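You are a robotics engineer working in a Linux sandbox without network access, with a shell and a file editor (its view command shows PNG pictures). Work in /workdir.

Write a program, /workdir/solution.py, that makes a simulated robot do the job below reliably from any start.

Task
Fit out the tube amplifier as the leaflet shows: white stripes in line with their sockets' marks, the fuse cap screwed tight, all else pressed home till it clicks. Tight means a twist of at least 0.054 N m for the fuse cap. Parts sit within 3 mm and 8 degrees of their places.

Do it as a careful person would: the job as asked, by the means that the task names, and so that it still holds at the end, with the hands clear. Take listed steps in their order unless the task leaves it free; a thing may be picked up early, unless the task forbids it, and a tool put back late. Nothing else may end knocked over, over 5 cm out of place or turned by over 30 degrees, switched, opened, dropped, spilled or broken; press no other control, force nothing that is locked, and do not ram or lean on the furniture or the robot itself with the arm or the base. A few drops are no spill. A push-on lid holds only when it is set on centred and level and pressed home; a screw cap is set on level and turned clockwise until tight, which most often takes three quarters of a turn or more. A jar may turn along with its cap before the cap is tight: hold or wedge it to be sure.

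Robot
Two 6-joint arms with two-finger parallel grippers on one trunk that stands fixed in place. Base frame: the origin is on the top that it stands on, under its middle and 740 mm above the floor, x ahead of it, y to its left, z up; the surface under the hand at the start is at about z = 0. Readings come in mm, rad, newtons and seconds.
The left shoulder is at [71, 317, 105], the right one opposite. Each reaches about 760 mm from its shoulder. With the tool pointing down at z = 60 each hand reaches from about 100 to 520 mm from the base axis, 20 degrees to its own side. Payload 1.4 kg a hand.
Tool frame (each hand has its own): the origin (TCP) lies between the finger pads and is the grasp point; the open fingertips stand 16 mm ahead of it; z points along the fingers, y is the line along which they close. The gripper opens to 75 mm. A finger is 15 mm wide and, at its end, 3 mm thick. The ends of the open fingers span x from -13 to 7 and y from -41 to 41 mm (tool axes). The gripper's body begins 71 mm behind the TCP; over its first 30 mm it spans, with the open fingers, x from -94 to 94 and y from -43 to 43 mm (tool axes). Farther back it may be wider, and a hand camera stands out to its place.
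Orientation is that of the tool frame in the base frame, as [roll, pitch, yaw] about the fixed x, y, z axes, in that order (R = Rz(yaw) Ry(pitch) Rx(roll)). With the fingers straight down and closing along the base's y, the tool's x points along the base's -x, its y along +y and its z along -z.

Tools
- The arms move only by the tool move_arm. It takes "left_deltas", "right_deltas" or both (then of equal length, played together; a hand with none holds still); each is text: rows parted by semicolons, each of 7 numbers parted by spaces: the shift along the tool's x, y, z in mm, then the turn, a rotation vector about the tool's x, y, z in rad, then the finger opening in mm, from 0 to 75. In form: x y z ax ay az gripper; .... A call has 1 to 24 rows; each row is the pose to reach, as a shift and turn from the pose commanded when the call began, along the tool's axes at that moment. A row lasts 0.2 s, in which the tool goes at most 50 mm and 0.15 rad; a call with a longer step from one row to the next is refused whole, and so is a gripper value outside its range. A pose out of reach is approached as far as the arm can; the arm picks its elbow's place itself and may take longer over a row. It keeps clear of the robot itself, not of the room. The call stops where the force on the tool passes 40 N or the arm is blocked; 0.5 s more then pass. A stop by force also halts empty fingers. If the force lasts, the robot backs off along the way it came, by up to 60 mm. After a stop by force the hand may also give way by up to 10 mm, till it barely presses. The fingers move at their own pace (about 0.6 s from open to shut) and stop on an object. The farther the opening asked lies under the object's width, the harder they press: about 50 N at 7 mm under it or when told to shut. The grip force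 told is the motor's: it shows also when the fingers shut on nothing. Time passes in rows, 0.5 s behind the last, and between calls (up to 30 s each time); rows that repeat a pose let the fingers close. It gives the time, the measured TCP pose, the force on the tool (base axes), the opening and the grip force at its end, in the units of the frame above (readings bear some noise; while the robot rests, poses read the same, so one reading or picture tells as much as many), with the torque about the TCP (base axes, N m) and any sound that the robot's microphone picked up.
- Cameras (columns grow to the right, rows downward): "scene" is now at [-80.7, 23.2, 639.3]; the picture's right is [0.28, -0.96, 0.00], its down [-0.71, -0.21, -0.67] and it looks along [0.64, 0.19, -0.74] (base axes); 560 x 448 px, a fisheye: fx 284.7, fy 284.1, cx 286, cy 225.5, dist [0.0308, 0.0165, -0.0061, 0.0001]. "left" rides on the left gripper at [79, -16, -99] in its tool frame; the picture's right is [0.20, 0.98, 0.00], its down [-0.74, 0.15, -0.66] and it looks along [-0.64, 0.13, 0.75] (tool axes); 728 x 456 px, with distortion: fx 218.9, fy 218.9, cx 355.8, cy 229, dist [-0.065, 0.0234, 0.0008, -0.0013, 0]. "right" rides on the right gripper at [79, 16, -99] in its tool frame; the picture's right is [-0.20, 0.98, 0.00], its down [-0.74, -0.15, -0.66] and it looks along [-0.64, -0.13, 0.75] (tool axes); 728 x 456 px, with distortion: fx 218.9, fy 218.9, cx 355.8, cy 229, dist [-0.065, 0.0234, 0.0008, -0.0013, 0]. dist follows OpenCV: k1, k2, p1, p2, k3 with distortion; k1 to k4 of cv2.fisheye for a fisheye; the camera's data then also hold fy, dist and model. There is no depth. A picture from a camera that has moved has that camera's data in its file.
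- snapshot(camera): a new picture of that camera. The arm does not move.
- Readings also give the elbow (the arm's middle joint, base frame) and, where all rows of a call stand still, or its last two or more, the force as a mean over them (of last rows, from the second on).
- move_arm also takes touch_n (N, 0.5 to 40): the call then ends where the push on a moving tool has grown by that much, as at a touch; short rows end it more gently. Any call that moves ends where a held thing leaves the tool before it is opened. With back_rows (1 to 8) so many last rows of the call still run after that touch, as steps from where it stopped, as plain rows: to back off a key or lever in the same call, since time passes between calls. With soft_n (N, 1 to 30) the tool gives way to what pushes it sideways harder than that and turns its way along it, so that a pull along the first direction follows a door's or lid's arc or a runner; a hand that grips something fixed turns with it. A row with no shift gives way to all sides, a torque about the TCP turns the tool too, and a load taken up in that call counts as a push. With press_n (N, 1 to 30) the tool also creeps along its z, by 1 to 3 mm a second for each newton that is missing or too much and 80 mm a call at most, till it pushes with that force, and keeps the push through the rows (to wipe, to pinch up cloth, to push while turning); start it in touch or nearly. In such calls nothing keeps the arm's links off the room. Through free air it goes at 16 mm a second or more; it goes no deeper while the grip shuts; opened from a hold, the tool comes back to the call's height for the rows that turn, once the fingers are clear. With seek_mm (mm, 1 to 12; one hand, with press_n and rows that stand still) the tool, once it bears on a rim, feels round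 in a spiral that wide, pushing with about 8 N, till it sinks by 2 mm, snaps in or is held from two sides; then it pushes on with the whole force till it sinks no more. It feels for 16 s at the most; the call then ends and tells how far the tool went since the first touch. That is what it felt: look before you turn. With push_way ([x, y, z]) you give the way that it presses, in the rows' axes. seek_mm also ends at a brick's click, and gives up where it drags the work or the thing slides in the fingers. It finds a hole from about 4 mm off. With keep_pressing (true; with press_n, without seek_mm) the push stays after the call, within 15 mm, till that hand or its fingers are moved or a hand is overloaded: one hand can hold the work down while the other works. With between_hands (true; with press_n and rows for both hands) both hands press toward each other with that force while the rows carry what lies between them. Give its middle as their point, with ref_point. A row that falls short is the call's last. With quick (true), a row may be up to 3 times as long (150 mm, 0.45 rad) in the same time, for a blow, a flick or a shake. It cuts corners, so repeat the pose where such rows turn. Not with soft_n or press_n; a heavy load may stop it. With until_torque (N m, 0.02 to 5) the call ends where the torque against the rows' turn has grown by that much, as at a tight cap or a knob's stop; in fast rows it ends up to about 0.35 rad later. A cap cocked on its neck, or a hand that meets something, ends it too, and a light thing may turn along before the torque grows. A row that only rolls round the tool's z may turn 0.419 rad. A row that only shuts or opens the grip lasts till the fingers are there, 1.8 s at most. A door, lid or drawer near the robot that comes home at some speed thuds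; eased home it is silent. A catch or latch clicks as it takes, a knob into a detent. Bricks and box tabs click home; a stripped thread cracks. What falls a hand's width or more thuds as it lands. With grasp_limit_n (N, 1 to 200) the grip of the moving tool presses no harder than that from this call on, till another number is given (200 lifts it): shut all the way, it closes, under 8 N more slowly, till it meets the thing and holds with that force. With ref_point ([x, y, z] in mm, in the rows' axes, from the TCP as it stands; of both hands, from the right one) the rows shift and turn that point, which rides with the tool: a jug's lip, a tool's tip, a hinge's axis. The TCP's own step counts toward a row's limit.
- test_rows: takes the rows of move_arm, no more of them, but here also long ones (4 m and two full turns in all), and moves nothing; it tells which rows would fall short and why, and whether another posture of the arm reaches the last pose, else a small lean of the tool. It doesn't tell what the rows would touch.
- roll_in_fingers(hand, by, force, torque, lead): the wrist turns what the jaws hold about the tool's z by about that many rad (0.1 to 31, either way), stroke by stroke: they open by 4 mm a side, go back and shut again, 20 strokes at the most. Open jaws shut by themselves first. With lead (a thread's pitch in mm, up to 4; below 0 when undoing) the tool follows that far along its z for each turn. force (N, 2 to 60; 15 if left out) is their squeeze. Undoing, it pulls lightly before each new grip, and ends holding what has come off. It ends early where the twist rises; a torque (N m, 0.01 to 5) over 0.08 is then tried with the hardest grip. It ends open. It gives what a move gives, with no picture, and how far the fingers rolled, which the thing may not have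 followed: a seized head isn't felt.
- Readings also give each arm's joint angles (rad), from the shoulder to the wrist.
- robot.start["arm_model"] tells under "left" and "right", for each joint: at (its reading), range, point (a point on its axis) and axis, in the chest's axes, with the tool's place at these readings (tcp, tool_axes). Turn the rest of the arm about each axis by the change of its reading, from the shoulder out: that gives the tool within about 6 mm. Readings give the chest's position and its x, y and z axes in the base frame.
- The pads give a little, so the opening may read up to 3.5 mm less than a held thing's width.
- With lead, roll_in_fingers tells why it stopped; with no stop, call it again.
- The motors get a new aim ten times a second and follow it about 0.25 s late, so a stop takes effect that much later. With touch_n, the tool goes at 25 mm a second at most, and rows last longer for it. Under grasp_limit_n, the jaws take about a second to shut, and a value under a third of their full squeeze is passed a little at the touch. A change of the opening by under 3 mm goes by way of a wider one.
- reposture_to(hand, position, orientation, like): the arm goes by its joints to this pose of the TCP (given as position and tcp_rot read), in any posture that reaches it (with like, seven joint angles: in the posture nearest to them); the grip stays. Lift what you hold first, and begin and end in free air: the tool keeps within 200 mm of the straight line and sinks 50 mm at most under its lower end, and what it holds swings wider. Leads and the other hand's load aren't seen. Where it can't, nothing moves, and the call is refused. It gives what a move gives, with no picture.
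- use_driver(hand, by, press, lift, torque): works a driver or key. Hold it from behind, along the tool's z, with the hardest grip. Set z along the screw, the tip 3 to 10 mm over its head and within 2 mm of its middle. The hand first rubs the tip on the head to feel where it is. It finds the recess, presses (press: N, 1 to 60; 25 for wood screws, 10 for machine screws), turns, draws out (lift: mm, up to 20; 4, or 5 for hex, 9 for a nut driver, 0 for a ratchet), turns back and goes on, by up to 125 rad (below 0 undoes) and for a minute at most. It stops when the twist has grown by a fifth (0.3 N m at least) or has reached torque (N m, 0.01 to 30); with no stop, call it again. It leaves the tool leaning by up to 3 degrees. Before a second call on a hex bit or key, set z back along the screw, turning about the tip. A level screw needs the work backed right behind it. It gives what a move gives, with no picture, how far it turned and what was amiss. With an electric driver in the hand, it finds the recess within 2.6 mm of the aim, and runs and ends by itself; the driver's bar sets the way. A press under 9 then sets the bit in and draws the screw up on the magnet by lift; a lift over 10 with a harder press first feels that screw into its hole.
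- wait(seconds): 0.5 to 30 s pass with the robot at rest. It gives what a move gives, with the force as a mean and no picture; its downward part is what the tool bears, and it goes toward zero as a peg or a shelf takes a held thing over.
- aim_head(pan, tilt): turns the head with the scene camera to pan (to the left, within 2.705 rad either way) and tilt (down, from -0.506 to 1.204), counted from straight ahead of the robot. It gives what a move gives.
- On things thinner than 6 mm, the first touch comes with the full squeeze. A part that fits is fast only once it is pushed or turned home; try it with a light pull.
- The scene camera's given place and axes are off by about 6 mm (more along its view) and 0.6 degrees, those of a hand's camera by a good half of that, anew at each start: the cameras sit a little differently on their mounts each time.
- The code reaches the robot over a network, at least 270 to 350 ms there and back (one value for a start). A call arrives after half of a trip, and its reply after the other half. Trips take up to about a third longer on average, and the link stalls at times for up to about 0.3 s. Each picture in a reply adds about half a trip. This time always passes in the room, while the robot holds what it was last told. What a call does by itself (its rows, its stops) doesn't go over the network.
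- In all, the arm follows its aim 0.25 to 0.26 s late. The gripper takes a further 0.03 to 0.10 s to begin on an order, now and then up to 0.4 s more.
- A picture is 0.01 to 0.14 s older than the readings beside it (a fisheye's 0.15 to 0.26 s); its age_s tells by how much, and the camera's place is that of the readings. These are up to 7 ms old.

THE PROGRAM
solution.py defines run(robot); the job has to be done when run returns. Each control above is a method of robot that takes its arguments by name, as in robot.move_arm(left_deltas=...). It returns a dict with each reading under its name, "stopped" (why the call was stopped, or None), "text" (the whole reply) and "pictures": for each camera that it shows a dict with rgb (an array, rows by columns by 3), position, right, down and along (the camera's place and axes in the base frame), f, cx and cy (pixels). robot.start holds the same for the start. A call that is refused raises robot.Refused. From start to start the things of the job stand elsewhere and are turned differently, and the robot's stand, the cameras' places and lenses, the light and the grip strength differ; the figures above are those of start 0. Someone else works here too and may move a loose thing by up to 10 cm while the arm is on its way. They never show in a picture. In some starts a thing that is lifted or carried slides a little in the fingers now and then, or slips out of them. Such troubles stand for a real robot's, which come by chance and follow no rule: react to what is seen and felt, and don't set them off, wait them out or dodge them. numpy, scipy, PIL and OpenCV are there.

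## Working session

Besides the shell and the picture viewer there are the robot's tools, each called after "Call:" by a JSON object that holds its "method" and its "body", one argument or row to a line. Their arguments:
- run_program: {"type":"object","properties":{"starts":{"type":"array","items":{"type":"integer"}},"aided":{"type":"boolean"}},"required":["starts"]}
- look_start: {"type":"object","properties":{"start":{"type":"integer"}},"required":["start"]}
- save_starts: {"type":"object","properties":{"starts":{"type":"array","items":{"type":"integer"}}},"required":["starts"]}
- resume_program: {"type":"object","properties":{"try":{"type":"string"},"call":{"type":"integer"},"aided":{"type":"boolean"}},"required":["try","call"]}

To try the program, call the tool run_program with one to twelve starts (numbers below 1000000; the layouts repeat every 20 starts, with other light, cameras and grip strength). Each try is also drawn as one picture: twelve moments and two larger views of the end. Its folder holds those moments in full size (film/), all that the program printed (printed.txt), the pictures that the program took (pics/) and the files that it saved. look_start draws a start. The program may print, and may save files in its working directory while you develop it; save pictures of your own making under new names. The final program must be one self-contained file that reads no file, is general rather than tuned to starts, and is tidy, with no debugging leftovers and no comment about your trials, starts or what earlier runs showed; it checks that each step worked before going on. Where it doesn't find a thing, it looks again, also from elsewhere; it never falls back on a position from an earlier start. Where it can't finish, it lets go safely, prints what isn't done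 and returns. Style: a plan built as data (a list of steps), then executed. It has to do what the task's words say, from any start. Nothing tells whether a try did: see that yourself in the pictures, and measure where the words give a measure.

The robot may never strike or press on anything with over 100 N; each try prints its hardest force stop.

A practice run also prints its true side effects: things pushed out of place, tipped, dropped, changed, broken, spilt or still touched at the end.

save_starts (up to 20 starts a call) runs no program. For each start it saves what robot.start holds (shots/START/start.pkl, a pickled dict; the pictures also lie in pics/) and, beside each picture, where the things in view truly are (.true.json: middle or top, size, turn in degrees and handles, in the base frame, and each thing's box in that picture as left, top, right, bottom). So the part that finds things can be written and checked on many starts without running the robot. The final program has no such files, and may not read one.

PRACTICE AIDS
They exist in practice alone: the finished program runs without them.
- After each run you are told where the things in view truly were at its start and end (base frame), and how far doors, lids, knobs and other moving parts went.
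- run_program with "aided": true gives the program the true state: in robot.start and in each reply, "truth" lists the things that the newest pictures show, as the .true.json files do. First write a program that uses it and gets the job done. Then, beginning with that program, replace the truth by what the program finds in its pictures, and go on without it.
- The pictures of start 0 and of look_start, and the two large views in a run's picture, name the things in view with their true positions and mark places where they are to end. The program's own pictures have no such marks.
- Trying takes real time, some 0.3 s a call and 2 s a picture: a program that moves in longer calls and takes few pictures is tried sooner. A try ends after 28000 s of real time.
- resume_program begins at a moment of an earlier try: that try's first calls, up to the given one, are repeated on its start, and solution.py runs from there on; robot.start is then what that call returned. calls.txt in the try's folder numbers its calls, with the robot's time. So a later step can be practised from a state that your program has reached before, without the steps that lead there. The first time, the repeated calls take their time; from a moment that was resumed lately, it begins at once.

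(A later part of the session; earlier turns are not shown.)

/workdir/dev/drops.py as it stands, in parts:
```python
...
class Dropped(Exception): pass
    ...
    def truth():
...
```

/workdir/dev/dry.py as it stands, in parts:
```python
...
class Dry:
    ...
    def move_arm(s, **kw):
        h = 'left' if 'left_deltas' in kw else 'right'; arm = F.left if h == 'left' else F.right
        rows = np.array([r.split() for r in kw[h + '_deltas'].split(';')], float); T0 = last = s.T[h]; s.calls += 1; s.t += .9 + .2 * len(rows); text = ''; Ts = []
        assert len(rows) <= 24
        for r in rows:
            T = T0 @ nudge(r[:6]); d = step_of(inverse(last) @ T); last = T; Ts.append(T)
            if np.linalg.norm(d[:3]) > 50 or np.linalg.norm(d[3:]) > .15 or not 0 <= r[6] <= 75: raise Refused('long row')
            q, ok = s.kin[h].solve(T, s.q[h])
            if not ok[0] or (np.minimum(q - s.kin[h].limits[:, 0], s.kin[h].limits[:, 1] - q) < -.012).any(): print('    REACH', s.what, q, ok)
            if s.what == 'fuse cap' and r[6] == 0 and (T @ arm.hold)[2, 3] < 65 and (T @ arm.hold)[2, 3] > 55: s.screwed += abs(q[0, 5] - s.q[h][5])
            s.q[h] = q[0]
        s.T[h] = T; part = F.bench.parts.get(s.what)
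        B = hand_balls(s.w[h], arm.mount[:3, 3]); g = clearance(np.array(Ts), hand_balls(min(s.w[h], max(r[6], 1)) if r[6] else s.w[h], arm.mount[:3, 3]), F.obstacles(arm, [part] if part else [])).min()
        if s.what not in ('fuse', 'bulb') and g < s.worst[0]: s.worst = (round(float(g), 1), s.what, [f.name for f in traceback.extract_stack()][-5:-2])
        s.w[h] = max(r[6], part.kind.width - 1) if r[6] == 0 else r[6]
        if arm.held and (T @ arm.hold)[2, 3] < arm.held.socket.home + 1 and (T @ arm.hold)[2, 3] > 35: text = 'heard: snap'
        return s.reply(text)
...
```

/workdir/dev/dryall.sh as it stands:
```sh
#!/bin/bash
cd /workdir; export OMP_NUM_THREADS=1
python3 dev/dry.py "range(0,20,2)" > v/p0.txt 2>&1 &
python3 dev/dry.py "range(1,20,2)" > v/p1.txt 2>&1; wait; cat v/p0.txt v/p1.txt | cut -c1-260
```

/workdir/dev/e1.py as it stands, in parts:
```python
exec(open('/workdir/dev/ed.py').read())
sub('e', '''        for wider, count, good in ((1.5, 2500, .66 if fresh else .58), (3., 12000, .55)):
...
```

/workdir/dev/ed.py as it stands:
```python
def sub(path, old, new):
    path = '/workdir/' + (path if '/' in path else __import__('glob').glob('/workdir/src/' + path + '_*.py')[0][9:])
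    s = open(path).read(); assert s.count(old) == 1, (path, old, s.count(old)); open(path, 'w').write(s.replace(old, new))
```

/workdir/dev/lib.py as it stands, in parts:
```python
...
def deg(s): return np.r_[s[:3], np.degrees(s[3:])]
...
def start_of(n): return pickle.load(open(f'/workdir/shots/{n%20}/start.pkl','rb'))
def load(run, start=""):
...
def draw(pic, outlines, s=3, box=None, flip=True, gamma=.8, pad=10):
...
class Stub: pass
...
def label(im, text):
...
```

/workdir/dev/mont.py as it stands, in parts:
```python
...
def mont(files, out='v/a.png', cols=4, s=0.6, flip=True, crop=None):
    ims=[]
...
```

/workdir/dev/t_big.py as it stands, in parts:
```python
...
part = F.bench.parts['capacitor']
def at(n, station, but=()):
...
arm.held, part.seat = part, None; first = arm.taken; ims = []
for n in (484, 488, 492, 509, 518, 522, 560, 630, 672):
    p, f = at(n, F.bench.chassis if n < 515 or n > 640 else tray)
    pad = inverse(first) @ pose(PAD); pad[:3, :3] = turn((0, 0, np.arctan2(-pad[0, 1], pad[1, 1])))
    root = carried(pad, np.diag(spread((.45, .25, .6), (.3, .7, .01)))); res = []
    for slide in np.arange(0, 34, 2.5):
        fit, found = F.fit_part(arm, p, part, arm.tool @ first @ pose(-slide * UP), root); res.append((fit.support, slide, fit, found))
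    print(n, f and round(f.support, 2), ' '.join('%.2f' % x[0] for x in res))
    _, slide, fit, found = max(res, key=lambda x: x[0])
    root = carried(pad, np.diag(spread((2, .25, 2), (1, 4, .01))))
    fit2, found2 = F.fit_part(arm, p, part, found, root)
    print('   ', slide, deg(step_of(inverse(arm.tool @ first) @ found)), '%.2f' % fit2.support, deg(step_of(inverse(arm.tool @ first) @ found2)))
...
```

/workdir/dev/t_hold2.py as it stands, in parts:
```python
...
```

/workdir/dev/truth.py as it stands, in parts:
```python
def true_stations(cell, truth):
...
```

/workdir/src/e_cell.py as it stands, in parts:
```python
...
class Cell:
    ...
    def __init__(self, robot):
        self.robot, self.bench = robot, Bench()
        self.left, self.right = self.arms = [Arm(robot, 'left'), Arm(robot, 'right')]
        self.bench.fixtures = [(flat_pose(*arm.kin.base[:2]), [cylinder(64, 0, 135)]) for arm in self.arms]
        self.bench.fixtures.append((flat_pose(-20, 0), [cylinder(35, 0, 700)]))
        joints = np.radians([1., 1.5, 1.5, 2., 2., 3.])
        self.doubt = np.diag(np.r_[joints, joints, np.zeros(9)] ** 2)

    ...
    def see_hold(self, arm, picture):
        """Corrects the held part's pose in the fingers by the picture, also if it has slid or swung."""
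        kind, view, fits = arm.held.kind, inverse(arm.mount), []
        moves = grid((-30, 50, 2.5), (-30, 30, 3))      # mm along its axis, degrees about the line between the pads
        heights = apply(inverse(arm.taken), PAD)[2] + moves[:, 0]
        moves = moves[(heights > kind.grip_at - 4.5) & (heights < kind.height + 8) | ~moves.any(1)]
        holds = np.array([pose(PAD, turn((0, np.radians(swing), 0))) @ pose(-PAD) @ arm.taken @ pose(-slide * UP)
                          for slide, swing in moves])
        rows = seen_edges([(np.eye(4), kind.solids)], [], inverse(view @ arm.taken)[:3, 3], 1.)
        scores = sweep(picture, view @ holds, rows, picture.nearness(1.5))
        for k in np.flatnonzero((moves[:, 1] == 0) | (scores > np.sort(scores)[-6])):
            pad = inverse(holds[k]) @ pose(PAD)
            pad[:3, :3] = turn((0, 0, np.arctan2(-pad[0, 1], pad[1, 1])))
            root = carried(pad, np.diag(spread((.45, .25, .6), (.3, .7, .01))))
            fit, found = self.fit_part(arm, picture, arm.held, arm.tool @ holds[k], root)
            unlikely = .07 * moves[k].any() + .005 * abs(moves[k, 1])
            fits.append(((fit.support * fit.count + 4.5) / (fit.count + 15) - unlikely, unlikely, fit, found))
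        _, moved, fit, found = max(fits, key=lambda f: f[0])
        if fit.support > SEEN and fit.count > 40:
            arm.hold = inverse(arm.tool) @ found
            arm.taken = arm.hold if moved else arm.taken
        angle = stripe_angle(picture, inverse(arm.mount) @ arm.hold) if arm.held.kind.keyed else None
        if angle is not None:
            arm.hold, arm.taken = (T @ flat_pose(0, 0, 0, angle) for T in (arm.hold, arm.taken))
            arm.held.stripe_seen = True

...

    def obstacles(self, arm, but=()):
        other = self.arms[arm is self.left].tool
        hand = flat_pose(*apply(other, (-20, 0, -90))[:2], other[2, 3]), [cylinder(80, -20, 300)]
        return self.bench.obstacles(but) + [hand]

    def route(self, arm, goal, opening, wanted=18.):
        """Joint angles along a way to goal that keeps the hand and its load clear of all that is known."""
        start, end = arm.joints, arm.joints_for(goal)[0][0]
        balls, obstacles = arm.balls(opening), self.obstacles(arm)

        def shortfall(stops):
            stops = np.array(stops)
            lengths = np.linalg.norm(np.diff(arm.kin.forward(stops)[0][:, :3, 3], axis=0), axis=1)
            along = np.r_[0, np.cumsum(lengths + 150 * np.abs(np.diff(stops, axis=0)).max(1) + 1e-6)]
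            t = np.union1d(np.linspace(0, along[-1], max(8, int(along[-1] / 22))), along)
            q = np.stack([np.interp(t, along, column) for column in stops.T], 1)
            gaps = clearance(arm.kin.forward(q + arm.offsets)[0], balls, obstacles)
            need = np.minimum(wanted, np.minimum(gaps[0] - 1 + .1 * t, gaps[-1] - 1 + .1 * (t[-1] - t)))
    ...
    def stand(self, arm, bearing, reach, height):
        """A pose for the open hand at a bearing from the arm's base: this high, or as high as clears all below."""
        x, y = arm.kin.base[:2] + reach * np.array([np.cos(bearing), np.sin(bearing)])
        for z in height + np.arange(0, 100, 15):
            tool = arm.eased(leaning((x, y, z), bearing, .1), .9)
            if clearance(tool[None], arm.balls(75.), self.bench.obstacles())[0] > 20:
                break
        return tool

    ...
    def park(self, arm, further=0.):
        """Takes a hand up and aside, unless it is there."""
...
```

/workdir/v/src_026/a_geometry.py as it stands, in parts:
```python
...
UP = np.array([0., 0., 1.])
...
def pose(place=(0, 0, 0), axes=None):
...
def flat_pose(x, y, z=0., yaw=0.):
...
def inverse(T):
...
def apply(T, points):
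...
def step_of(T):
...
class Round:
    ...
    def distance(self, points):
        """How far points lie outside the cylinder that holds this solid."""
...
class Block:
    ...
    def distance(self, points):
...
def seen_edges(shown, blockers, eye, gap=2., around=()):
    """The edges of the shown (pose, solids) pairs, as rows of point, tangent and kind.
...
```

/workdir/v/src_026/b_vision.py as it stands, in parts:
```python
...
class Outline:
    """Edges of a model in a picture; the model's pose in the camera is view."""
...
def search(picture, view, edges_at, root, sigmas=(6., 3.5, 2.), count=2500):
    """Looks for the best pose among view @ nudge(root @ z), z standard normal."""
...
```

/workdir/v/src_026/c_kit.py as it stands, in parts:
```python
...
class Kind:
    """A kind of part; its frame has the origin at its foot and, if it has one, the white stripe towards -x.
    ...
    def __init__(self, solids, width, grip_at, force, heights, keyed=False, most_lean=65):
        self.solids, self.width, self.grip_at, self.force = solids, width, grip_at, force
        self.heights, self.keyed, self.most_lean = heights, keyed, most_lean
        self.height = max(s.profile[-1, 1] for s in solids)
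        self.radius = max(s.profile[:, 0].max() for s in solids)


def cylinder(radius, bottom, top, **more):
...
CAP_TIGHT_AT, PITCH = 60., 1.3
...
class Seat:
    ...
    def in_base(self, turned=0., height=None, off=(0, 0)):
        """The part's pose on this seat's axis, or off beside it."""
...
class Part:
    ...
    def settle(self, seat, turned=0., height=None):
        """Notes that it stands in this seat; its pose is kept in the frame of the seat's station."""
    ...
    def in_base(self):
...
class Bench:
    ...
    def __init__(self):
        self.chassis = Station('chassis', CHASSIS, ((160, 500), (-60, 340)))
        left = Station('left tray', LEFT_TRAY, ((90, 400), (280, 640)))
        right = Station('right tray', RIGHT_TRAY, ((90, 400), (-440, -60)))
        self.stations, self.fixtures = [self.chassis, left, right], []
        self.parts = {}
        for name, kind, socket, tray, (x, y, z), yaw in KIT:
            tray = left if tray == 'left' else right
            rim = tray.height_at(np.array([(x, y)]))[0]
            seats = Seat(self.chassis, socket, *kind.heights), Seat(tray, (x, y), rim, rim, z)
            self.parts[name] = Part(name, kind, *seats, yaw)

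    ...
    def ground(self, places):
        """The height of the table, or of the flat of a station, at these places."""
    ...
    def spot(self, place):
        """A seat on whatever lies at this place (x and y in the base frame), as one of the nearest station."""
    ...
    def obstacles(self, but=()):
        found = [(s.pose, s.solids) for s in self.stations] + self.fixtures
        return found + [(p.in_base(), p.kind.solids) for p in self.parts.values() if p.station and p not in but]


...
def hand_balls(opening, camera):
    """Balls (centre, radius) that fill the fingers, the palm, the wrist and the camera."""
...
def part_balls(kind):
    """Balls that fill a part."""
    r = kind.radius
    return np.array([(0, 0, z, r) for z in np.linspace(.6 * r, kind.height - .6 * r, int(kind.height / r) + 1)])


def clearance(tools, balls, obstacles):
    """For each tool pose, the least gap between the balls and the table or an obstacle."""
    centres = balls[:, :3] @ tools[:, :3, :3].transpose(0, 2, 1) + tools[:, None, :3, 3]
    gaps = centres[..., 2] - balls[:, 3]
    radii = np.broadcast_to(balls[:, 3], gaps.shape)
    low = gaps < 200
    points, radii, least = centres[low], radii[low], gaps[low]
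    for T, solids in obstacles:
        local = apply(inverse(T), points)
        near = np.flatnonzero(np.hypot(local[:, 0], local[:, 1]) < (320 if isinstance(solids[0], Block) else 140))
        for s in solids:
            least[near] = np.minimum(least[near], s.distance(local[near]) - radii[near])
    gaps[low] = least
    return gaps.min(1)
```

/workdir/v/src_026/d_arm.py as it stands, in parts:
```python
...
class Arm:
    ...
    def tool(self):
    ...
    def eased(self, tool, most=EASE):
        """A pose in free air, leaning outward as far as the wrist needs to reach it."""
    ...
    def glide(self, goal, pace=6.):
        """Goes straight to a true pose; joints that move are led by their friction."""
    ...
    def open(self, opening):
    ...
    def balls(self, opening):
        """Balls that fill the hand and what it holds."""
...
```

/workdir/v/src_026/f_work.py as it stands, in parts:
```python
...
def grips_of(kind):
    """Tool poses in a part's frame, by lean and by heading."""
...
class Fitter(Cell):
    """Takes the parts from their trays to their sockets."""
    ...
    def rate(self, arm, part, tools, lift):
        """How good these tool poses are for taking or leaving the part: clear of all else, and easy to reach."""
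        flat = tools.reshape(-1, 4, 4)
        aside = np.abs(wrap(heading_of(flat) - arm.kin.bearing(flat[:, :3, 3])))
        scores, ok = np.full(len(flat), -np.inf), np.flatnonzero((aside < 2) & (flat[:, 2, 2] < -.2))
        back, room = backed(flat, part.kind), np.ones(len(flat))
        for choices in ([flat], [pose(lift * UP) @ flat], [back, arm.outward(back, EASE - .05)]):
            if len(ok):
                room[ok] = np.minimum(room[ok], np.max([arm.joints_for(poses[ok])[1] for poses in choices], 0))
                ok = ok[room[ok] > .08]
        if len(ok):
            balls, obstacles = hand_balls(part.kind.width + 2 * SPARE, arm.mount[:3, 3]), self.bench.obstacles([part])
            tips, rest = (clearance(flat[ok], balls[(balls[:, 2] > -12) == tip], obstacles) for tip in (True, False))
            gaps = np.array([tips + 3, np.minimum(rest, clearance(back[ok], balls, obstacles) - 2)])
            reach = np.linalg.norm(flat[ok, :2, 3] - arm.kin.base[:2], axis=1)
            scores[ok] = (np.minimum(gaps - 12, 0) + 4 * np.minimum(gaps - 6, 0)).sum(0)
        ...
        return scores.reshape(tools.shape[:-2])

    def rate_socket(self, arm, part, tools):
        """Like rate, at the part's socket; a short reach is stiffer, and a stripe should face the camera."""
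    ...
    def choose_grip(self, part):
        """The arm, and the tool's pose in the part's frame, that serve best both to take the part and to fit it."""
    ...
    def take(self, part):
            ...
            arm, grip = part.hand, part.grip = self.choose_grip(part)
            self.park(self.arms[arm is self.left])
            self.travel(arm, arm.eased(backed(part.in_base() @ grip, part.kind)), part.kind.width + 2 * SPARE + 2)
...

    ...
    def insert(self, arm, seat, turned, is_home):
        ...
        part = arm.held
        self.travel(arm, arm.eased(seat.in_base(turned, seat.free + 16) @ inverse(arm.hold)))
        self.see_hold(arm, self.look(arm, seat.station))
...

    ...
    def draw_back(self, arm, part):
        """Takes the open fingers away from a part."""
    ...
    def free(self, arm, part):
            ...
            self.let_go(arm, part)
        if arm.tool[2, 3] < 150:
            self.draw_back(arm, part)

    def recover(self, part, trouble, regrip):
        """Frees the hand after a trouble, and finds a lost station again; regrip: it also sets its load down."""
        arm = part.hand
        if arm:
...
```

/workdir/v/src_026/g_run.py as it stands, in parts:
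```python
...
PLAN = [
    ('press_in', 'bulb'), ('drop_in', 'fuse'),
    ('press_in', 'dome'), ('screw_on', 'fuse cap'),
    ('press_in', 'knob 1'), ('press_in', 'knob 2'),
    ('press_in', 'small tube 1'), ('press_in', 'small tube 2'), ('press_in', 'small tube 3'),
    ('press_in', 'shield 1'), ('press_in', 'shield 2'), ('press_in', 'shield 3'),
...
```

```bash
cd /workdir && export OMP_NUM_THREADS=1 && grep -h "hold step.*truth fuse cap" runs/01[89]*/log.txt runs/020*/log.txt runs/025*/log.txt | sed 's/.*minus mine//' | head -12; python3 - <<'E'
exec(open('/workdir/dev/ed.py').read())
sub('e', "unlikely = .07 * moves[k].any() + .005 * abs(moves[k, 1])", "unlikely = .07 * moves[k].any() + .09 * bool(moves[k, 1])")
E
(python3 dev/t_hold2.py 0 & python3 dev/t_hold2.py 1; wait) 2>&1 | tail; python3 dev/t_hold3.py
python3 - <<'E'
s=open('/workdir/dev/t_big.py').read()
s=s[:s.index("for n in (484")]+'''
for n in (484, 488, 492, 509, 518, 522, 560, 630, 672):
    p, f = at(n, F.bench.chassis if n < 515 or n > 640 else tray)
    arm.held.stripe_seen = False; F.see_hold(arm, p)
    print(n, deg(step_of(inverse(first) @ arm.hold)), arm.held.stripe_seen)
    view = inverse(arm.mount) @ arm.hold
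    o = Outline(p, view, seen_edges([(np.eye(4), part.kind.solids)], [], inverse(view)[:3, 3], 1.))
    ims.append(label(draw(p, [(o.pixels, None)], 2, pad=25), str(n)))
mont(ims, cols=5, s=1, flip=False)
'''
open('/workdir/dev/t_big.py','w').write(s)
E
python3 dev/t_big.py
```

```text
 [-1.73  0.7  -0.19] tilt 0/0.1 yaw 24/24
 [-1.19  0.24 -0.19] tilt 0/0.2 yaw 24/24
 [-0.88  0.58  0.64] tilt 0/0.1 yaw 24/24
 [-0.86 -0.02  0.41] tilt 0/0.4 yaw 24/24
 [-1.11  0.27 -0.93] tilt 1/0.5 yaw 6/6
 [-0.88  0.44 -0.42] tilt 0/0.9 yaw 6/6
 [-1.08 -0.27 -0.64] tilt 1/0.1 yaw 6/6
 [-0.41  0.02 -0.21] tilt 0/0.1 yaw 48/48
 [-0.47  1.04 -0.07] tilt 0/0.2 yaw 48/48
 [ 0.27  0.34 -0.34] tilt 0/0.2 yaw 48/48
 [-0.25  0.48 -0.19] tilt 0/0.4 yaw 48/48
 [-0.6  -0.55  0.45] tilt 1/0.6 yaw 30/30
395
406
moved 20 100 413 shield 3 [-0.04 -0.15  0.09  0.14 -0.02  0.  ]
moved 25 1023 71 dome [-1.18 -0.43  1.52  0.02 -0.01  0.  ]
bulb         47 moved 0 change [0. 0.] slid ok 0.00 swung ok 0.00 cpu 0.21
fuse         40 moved 0 change [0.   0.01] slid ok 0.08 swung ok 0.20 cpu 0.19
dome         51 moved 1 change [0.01 1.97] slid ok 0.94 swung ok 0.25 cpu 0.29
fuse cap     54 moved 0 change [0.01 0.61] slid ok 1.00 swung ok 0.95 cpu 0.23
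knob         82 moved 0 change [0.01 0.06] slid ok 1.00 swung ok 0.96 cpu 0.25
small tube   109 moved 0 change [0.01 0.88] slid ok 0.86 swung ok 0.28 cpu 0.36
shield       221 moved 1 change [0.   0.59] slid ok 0.98 swung ok 0.95 cpu 0.31
rectifier    65 moved 0 change [0.01 0.11] slid ok 1.00 swung ok 1.00 cpu 0.48
capacitor    42 moved 0 change [0.01 0.05] slid ok 1.00 swung ok 1.00 cpu 0.36
output tube  90 moved 0 change [0.02 2.55] slid ok 0.95 swung ok 0.96 cpu 0.63
True [ 75.39 -15.25 -97.59]
0.6118020651538939
484 [ -3.01   0.09 -28.47  -0.04   1.91  -1.22] True
488 [-21.52   0.66 -25.3   -0.04  14.28  -3.42] True
492 [-21.68   0.82 -25.2   -0.15  14.8   -5.07] True
509 [-20.52   2.16 -24.71   0.05  14.34 -10.  ] True
518 [ 13.44  -2.1  -26.83  -0.51  -7.9   -8.55] True
522 [ -5.86  -0.93 -27.33  -0.89   4.31  -9.59] True
560 [-21.4   -0.84 -23.02  -1.8   15.04 -10.11] True
630 [-18.96  -0.99 -22.02  -1.86  13.87 -11.12] True
672 [-48.07   0.3   -7.94  -3.39  36.19 -11.27] True
```

View /workdir/v/a.png

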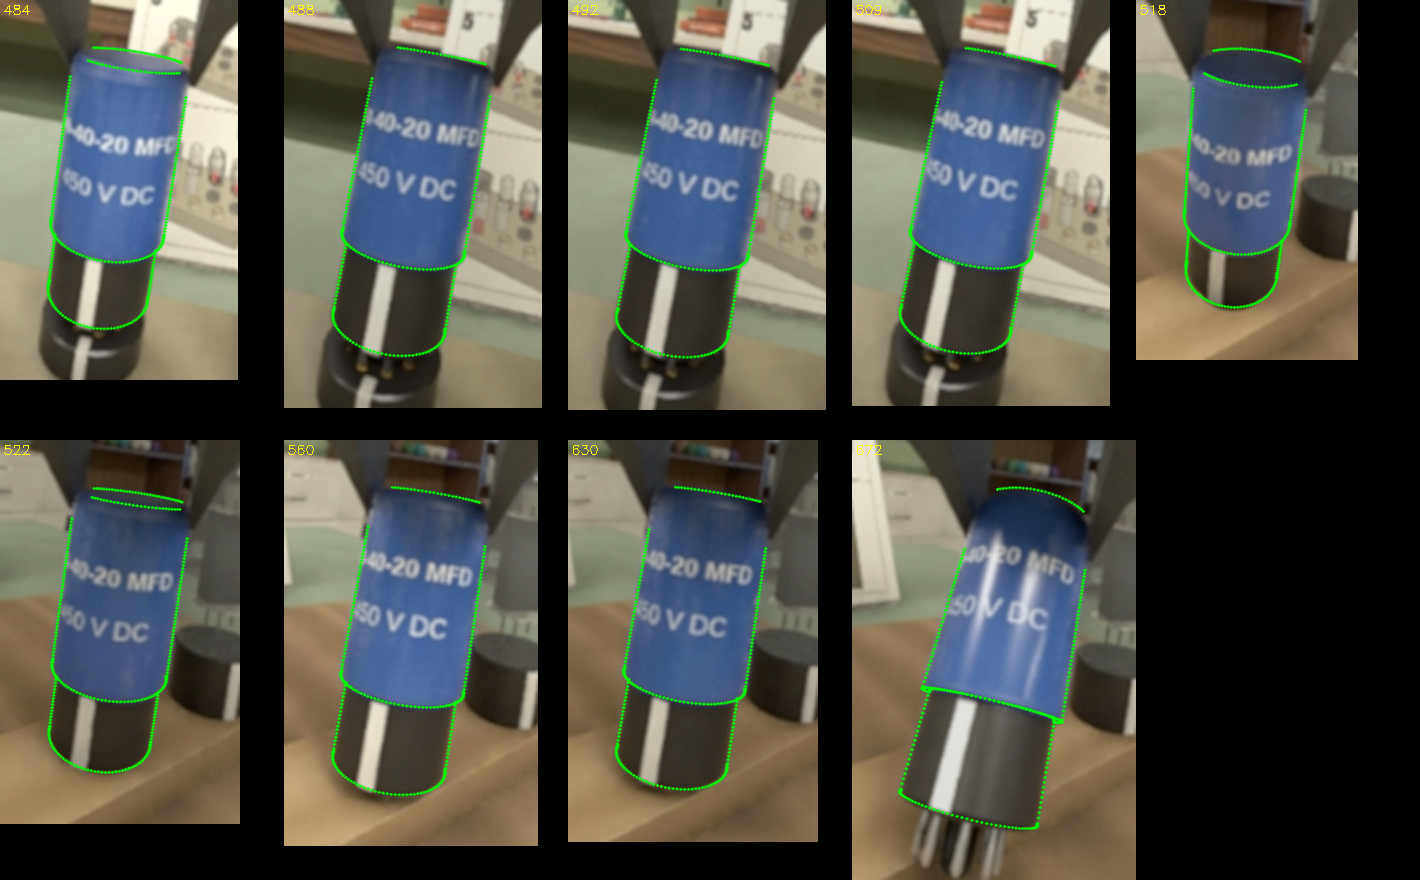

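```bash
cd /workdir && export OMP_NUM_THREADS=1 && python3 - <<'E'
exec(open('/workdir/dev/ed.py').read())
# the robot's own body
sub('e', '''        self.bench.fixtures = [(flat_pose(*arm.kin.base[:2]), [cylinder(64, 0, 135)]) for arm in self.arms]
        self.bench.fixtures.append((flat_pose(-20, 0), [cylinder(35, 0, 700)]))
''', '')
sub('c', "        self.stations, self.fixtures = [self.chassis, left, right], []\n        self.parts = {}\n", "        self.stations, self.parts = [self.chassis, left, right], {}\n")
sub('c', "found = [(s.pose, s.solids) for s in self.stations] + self.fixtures\n", "found = [(s.pose, s.solids) for s in self.stations]\n")
sub('e', '''    def obstacles(self, arm, but=()):
        other = self.arms[arm is self.left].tool
        hand = flat_pose(*apply(other, (-20, 0, -90))[:2], other[2, 3]), [cylinder(80, -20, 300)]
        return self.bench.obstacles(but) + [hand]
''', '''    def other(self, arm):
        return self.right if arm is self.left else self.left

    def obstacles(self, arm, but=()):
        """All that a hand must keep clear of, but for the other hand: also the mast and both shoulders."""
        return self.bench.obstacles(but) + [
            (flat_pose(-20, 0), [cylinder(45, 0, 700)]),
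            (flat_pose(*arm.kin.base[:2]), [cylinder(66, 0, 135), cylinder(20, 0, 320)]),
            (flat_pose(*self.other(arm).kin.base[:2]), [cylinder(88, 0, 450)])]
''')
sub('e', '''        balls, obstacles = arm.balls(opening), self.obstacles(arm)
''', '''        balls, obstacles, other = arm.balls(opening), self.obstacles(arm), self.other(arm).tool
        obstacles.append((flat_pose(*apply(other, (-20, 0, -90))[:2], other[2, 3]), [cylinder(80, -20, 300)]))
''')
sub('e', "arm.balls(75.), self.bench.obstacles())[0] > 20", "arm.balls(75.), self.obstacles(arm))[0] > 20")
sub('f', "arm.mount[:3, 3]), self.bench.obstacles([part])", "arm.mount[:3, 3]), self.obstacles(arm, [part])")
sub('f', "self.park(self.arms[arm is self.left])", "self.park(self.other(arm))")
sub('c', '''    centres = balls[:, :3] @ tools[:, :3, :3].transpose(0, 2, 1) + tools[:, None, :3, 3]
    gaps = centres[..., 2] - balls[:, 3]
    radii = np.broadcast_to(balls[:, 3], gaps.shape)
    low = gaps < 200
    points, radii, least = centres[low], radii[low], gaps[low]
    for T, solids in obstacles:
        local = apply(inverse(T), points)
        near = np.flatnonzero(np.hypot(local[:, 0], local[:, 1]) < (320 if isinstance(solids[0], Block) else 140))
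        for s in solids:
            least[near] = np.minimum(least[near], s.distance(local[near]) - radii[near])
    gaps[low] = least
    return gaps.min(1)
''', '''    points = (balls[:, :3] @ tools[:, :3, :3].transpose(0, 2, 1) + tools[:, None, :3, 3]).reshape(-1, 3)
    radii = np.tile(balls[:, 3], len(tools))
    gaps = points[:, 2] - radii
    for T, solids in obstacles:
        local = apply(inverse(T), points)
        near = np.flatnonzero(solids[0].distance(local) < 140)
        for s in solids:
            gaps[near] = np.minimum(gaps[near], s.distance(local[near]) - radii[near])
    return gaps.reshape(len(tools), -1).min(1)
''')
# room for a slide
sub('c', '''        self.radius = max(s.profile[:, 0].max() for s in solids)
''', '''        self.radius = max(s.profile[:, 0].max() for s in solids)
        self.slack = min(self.height - grip_at + 4, 30)       # how far it can slide in the fingers
''')
sub('c', '''    """Balls that fill a part."""
    r = kind.radius
    return np.array([(0, 0, z, r) for z in np.linspace(.6 * r, kind.height - .6 * r, int(kind.height / r) + 1)])
''', '''    """Balls that fill a carried part, and some room below it in case it slides."""
    r = kind.radius
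    heights = np.linspace(.6 * r - kind.slack / 2, kind.height - .6 * r, int(kind.height / r) + 2)
    return np.array([(0, 0, z, r) for z in heights])
''')
sub('f', "seat.in_base(turned, seat.free + 16) @", "seat.in_base(turned, seat.free + max(part.kind.slack + 3, 16)) @")
sub('f', '''        if arm.tool[2, 3] < 150:
            self.draw_back(arm, part)
''', '''        try:
            if arm.tool[2, 3] < 150:
                self.draw_back(arm, part)
        except Trouble:
            arm.glide(arm.eased(pose(60 * UP) @ arm.tool, .5))
''')
s = open('dev/dry.py').read().replace("F.obstacles(arm, [part] if part else [])", "F.obstacles(arm, [part] if part else [])"); open('dev/dry.py', 'w').write(s)
E
time dev/dryall.sh
```

```text
0 ok sim 859 calls 325 pics 107 worst gap (1.7, 'fuse cap', ['screw_on', 'tighten', 'turn_cap']) cpu 13
2 ok sim 887 calls 335 pics 108 worst gap (1.8, 'fuse cap', ['screw_on', 'tighten', 'turn_cap']) cpu 14
4 ok sim 854 calls 325 pics 107 worst gap (1.7, 'fuse cap', ['screw_on', 'tighten', 'turn_cap']) cpu 13
6 ok sim 849 calls 324 pics 107 worst gap (1.7, 'fuse cap', ['screw_on', 'tighten', 'turn_cap']) cpu 13
8 ok sim 857 calls 327 pics 107 worst gap (1.8, 'fuse cap', ['screw_on', 'tighten', 'turn_cap']) cpu 14
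10 ok sim 864 calls 329 pics 107 worst gap (1.8, 'fuse cap', ['screw_on', 'tighten', 'turn_cap']) cpu 13
12 ok sim 861 calls 326 pics 107 worst gap (1.7, 'fuse cap', ['screw_on', 'tighten', 'turn_cap']) cpu 13
14 ok sim 856 calls 325 pics 107 worst gap (1.7, 'fuse cap', ['screw_on', 'tighten', 'turn_cap']) cpu 14
16 ok sim 857 calls 326 pics 107 worst gap (1.7, 'fuse cap', ['screw_on', 'tighten', 'turn_cap']) cpu 13
18 ok sim 846 calls 324 pics 107 worst gap (1.7, 'fuse cap', ['screw_on', 'tighten', 'turn_cap']) cpu 14
1 ok sim 871 calls 329 pics 107 worst gap (1.8, 'fuse cap', ['screw_on', 'tighten', 'turn_cap']) cpu 14
3 ok sim 856 calls 323 pics 107 worst gap (1.7, 'fuse cap', ['screw_on', 'tighten', 'turn_cap']) cpu 13
5 ok sim 861 calls 328 pics 107 worst gap (1.8, 'fuse cap', ['screw_on', 'tighten', 'turn_cap']) cpu 13
7 ok sim 863 calls 328 pics 107 worst gap (1.8, 'fuse cap', ['screw_on', 'tighten', 'turn_cap']) cpu 13
9 ok sim 846 calls 325 pics 107 worst gap (1.7, 'fuse cap', ['screw_on', 'tighten', 'turn_cap']) cpu 13
11 ok sim 879 calls 336 pics 108 worst gap (1.8, 'fuse cap', ['screw_on', 'tighten', 'turn_cap']) cpu 14
13 ok sim 853 calls 325 pics 107 worst gap (1.8, 'fuse cap', ['screw_on', 'tighten', 'turn_cap']) cpu 13
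15 ok sim 861 calls 328 pics 107 worst gap (1.8, 'fuse cap', ['screw_on', 'tighten', 'turn_cap']) cpu 13
17 ok sim 866 calls 329 pics 107 worst gap (1.7, 'fuse cap', ['screw_on', 'tighten', 'turn_cap']) cpu 13
19 ok sim 860 calls 326 pics 107 worst gap (1.7, 'fuse cap', ['screw_on', 'tighten', 'turn_cap']) cpu 14
real	2m14.348s
user	4m26.084s
sys	0m0.256s
```

```bash
cd /workdir && export OMP_NUM_THREADS=1 && cat > dev/t_moved.py <<'E'
exec(open('dev/lib.py').read()); exec(open('dev/truth.py').read())
def setup(n, name):
    r = Stub(); r.start = start_of(n); F = Fitter(r)
    true_stations(F, json.load(open(f'shots/{n}/pics/000_scene.true.json'))['things'])
    for _, other in PLAN:
        if other == name: break
        p = F.bench.parts[other]; p.settle(p.socket, height=CAP_TIGHT_AT if 'cap' in other and 'fuse' in other else None)
    return F, F.bench.parts[name]
def displace(F, part, rng):
    T = part.in_base()
    while True:
        a, d = rng.uniform(0, 6.283), rng.uniform(30, 100); p = T[:2, 3] + d * np.array([np.cos(a), np.sin(a)]); r = part.kind.radius
        ring = p + (r + 2) * np.c_[np.cos(np.arange(16) * .3927), np.sin(np.arange(16) * .3927)]; g = F.bench.ground(ring)
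        if np.ptp(g) > .5 or abs(g[0] - 8) > .5: continue
        if any(np.linalg.norm(o.in_base()[:2, 3] - p) < r + o.kind.radius + 2 for o in F.bench.parts.values() if o is not part): continue
        part.store = F.bench.spot(p); part.settle(part.store); return
if __name__ == '__main__':
    half = int(sys.argv[1]); rng = np.random.default_rng(half); out = []
    for n in range(half, 20, 2):
        for name in ('dome', 'fuse cap', 'knob 1', 'knob 2', 'shield 1', 'shield 2', 'shield 3'):
            for k in range(5):
                F, part = setup(n, name); displace(F, part, rng)
                try:
                    arm, grip = F.choose_grip(part); tool = part.in_base() @ grip
                    take = float(F.rate(arm, part, tool, 22)); put = F.rate_socket(arm, part, np.array([part.socket.in_base(t) for t in np.radians(np.arange(0, 360, 10))]) @ grip).max()
                    gap = clearance(tool[None], hand_balls(part.kind.width + 16, arm.mount[:3, 3]), F.obstacles(arm, [part]))[0]
                    res = arm.name, take, put, gap, np.degrees(np.arccos(-tool[2, 2]))
                except Trouble: res = 'none', -999, -999, -99, 0
                best = max(F.rate(a, part, part.in_base() @ grips_of(Kind(part.kind.solids, part.kind.width, part.kind.grip_at, 1, None)), 22).max() for a in F.arms)
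                out.append((n, name, part.store.place, *res, best))
    pickle.dump(out, open(f'v/moved{half}.pkl', 'wb'))
E
cat > dev/t_moved2.py <<'E'
exec(open('dev/lib.py').read())
R = pickle.load(open('v/moved0.pkl', 'rb')) + pickle.load(open('v/moved1.pkl', 'rb'))
for name in ('dome', 'fuse cap', 'knob 1', 'knob 2', 'shield 1', 'shield 2', 'shield 3'):
    v = np.array([r[4:] for r in R if r[1] == name]); 
    print('%-9s' % name, len(v), 'none', (v[:, 0] < -900).sum(), 'gap<0', ((v[:, 2] < 0) & (v[:, 0] > -900)).sum(), 'gap<3', ((v[:, 2] < 3) & (v[:, 0] > -900)).sum(), 'take', np.percentile(v[:, 0], [5, 25, 50]).round(), 'put', np.percentile(v[:, 1], [5, 25, 50]).round(), 'best take', np.percentile(v[:, 4], [0, 5, 25]).round())
for r in R:
    if r[6] < 1.5: print(r[0], r[1], r[2].round(), r[3], np.round(r[4:], 1))
E
time (python3 dev/t_moved.py 0 & python3 dev/t_moved.py 1; wait); python3 dev/t_moved2.py | head -90
```

```text
dome      100 none 0 gap<0 0 gap<3 1 take [-10.  -6.  -4.] put [-2. -2. -2.] best take [-27.  -8.  -4.]
fuse cap  100 none 0 gap<0 2 gap<3 11 take [-27. -12.  -7.] put [-2. -2. -1.] best take [-16.  -9.  -8.]
knob 1    100 none 0 gap<0 0 gap<3 9 take [-36. -13. -10.] put [-8. -7. -5.] best take [-54. -28. -11.]
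knob 2    100 none 1 gap<0 4 gap<3 9 take [-49. -16. -11.] put [-8. -7. -7.] best take [-81. -49. -13.]
shield 1  100 none 0 gap<0 0 gap<3 0 take [-6. -3. -2.] put [-3. -3. -3.] best take [-11.  -5.  -2.]
shield 2  100 none 0 gap<0 0 gap<3 0 take [-5. -2. -2.] put [-7. -6. -5.] best take [-6. -5. -2.]
shield 3  100 none 0 gap<0 0 gap<3 0 take [-3. -2. -2.] put [-9. -7. -7.] best take [-3. -3. -2.]
2 knob 2 [ 41. -56.] left [-58.9  -7.6  -1.1  50.  -58.9]
8 knob 2 [ 45. -63.] left [-71.8  -7.2  -0.2  50.  -71.8]
14 fuse cap [40. 34.] left [-71.4  -1.7  -2.    0.   -9.5]
14 knob 2 [ 50. -78.] none [-999.  -999.   -99.     0.   -81.3]
18 knob 2 [ 39. -64.] left [-52.3  -7.1  -1.   50.  -52.3]
5 fuse cap [41. 32.] left [-72.4  -1.4  -2.    0.  -11.5]
7 fuse cap [ 36. -46.] left [-26.5  -1.    1.3   0.   -8.6]
11 knob 1 [ 23. -17.] right [-53.8  -8.5   0.8  45.  -53.8]
15 fuse cap [37. 23.] left [-28.1  -1.    1.1   0.   -8.9]
17 knob 2 [ 38. -54.] left [-70.6  -7.2  -4.5  50.  -70.6]
real	4m22.811s
user	8m36.089s
sys	0m3.033s
```

```bash
cd /workdir && export OMP_NUM_THREADS=1 && python3 - <<'E'
import glob, re, numpy as np, collections
G = collections.defaultdict(list)
for f in sorted(glob.glob('runs/01[89]*/log.txt') + glob.glob('runs/02[0-5]*/log.txt')):
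    name = None; acc = []
    for l in open(f):
        if 'INSERT' in l: name = l.split('INSERT ')[1].strip(); first = True
        if 'hold step' in l and name and first:
            v = np.array(re.search(r'hold step \[([^\]]*)\]', l).group(1).split(), float); first = False
            t = re.search(r'minus mine \[([^\]]*)\]', l); t = np.array(t.group(1).split(), float) if t else np.zeros(3)
            G[name.rstrip(' 123')].append((v[2], t[2]))
            if abs(v[2]) > 1.8 or abs(t[2]) > 2.5: print(f[5:20], name, v.round(1), t.round(1))
for k, v in G.items(): print(k, len(v), np.percentile(np.array(v), [0, 5, 50, 95, 100], axis=0).T.round(1).tolist())
E
grep -l "left the" runs/*/printed.txt
```

```text
019_start28/log output tube 2 [0. 0. 0. 0. 0. 0.] [-0.7  0.7 -9. ]
020_start100/lo shield 3 [-0.1 -1.   2.6 -1.   0.6 -0. ] [-0.6  0.5 -2.7]
020_start111/lo knob 1 [ 0.2 -0.6  2.2 -0.8 -0.  -0. ] [-1.  -0.3 -0.2]
020_start111/lo rectifier [ 0.  -0.1  3.  -0.5 -0.4  1.2] [-1.2 -0.5 -0.8]
023_start206/lo rectifier [-0.5  0.4  3.1  0.1  0.3  1.7] [-1.6  0.  -0.4]
bulb 42 [[0.0, 0.0, 0.0, 0.0, 0.0], [-1.0, -0.7, -0.2, 0.3, 0.8]]
fuse 37 [[-0.1, -0.0, 0.0, 0.1, 0.2], [-0.9, -0.8, -0.2, 1.1, 1.7]]
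dome 34 [[0.0, 0.0, 0.0, 0.3, 0.4], [-1.4, -1.1, -0.4, 0.4, 0.4]]
fuse cap 34 [[-0.7, -0.6, -0.1, 0.0, 0.1], [-0.9, -0.7, 0.1, 0.9, 1.0]]
knob 66 [[-0.9, -0.2, 0.1, 0.9, 2.2], [-1.1, -0.7, 0.1, 1.0, 1.2]]
small tube 89 [[-1.3, -0.1, 0.0, 0.4, 0.8], [-1.2, -0.7, 0.1, 0.6, 0.8]]
shield 93 [[-0.6, -0.0, 0.5, 1.1, 2.6], [-2.7, -1.2, -0.4, 0.3, 1.1]]
rectifier 35 [[-0.2, -0.2, 0.3, 2.0, 3.1], [-1.0, -0.9, -0.2, 0.2, 0.3]]
capacitor 29 [[0.3, 0.8, 1.0, 1.4, 1.6], [-0.4, -0.3, 0.4, 0.8, 0.8]]
output tube 58 [[-0.0, 0.0, 0.6, 0.9, 1.0], [-9.0, -0.7, 0.2, 0.8, 1.4]]
bulb BACK 2 [[0.0, 0.0, 0.0, 0.0, 0.0], [0.3, 0.3, 0.4, 0.4, 0.4]]
shield 1 BACK 2 [[-0.1, -0.1, -0.1, -0.1, -0.1], [0.1, 0.1, 0.1, 0.1, 0.1]]
rectifier BACK 2 [[-0.2, -0.2, -0.1, -0.1, -0.1], [0.2, 0.2, 0.3, 0.4, 0.5]]
runs/011_start2/printed.txt
runs/011_start7/printed.txt
runs/023_start201/printed.txt
runs/023_start206/printed.txt
runs/024_start1014/printed.txt
```

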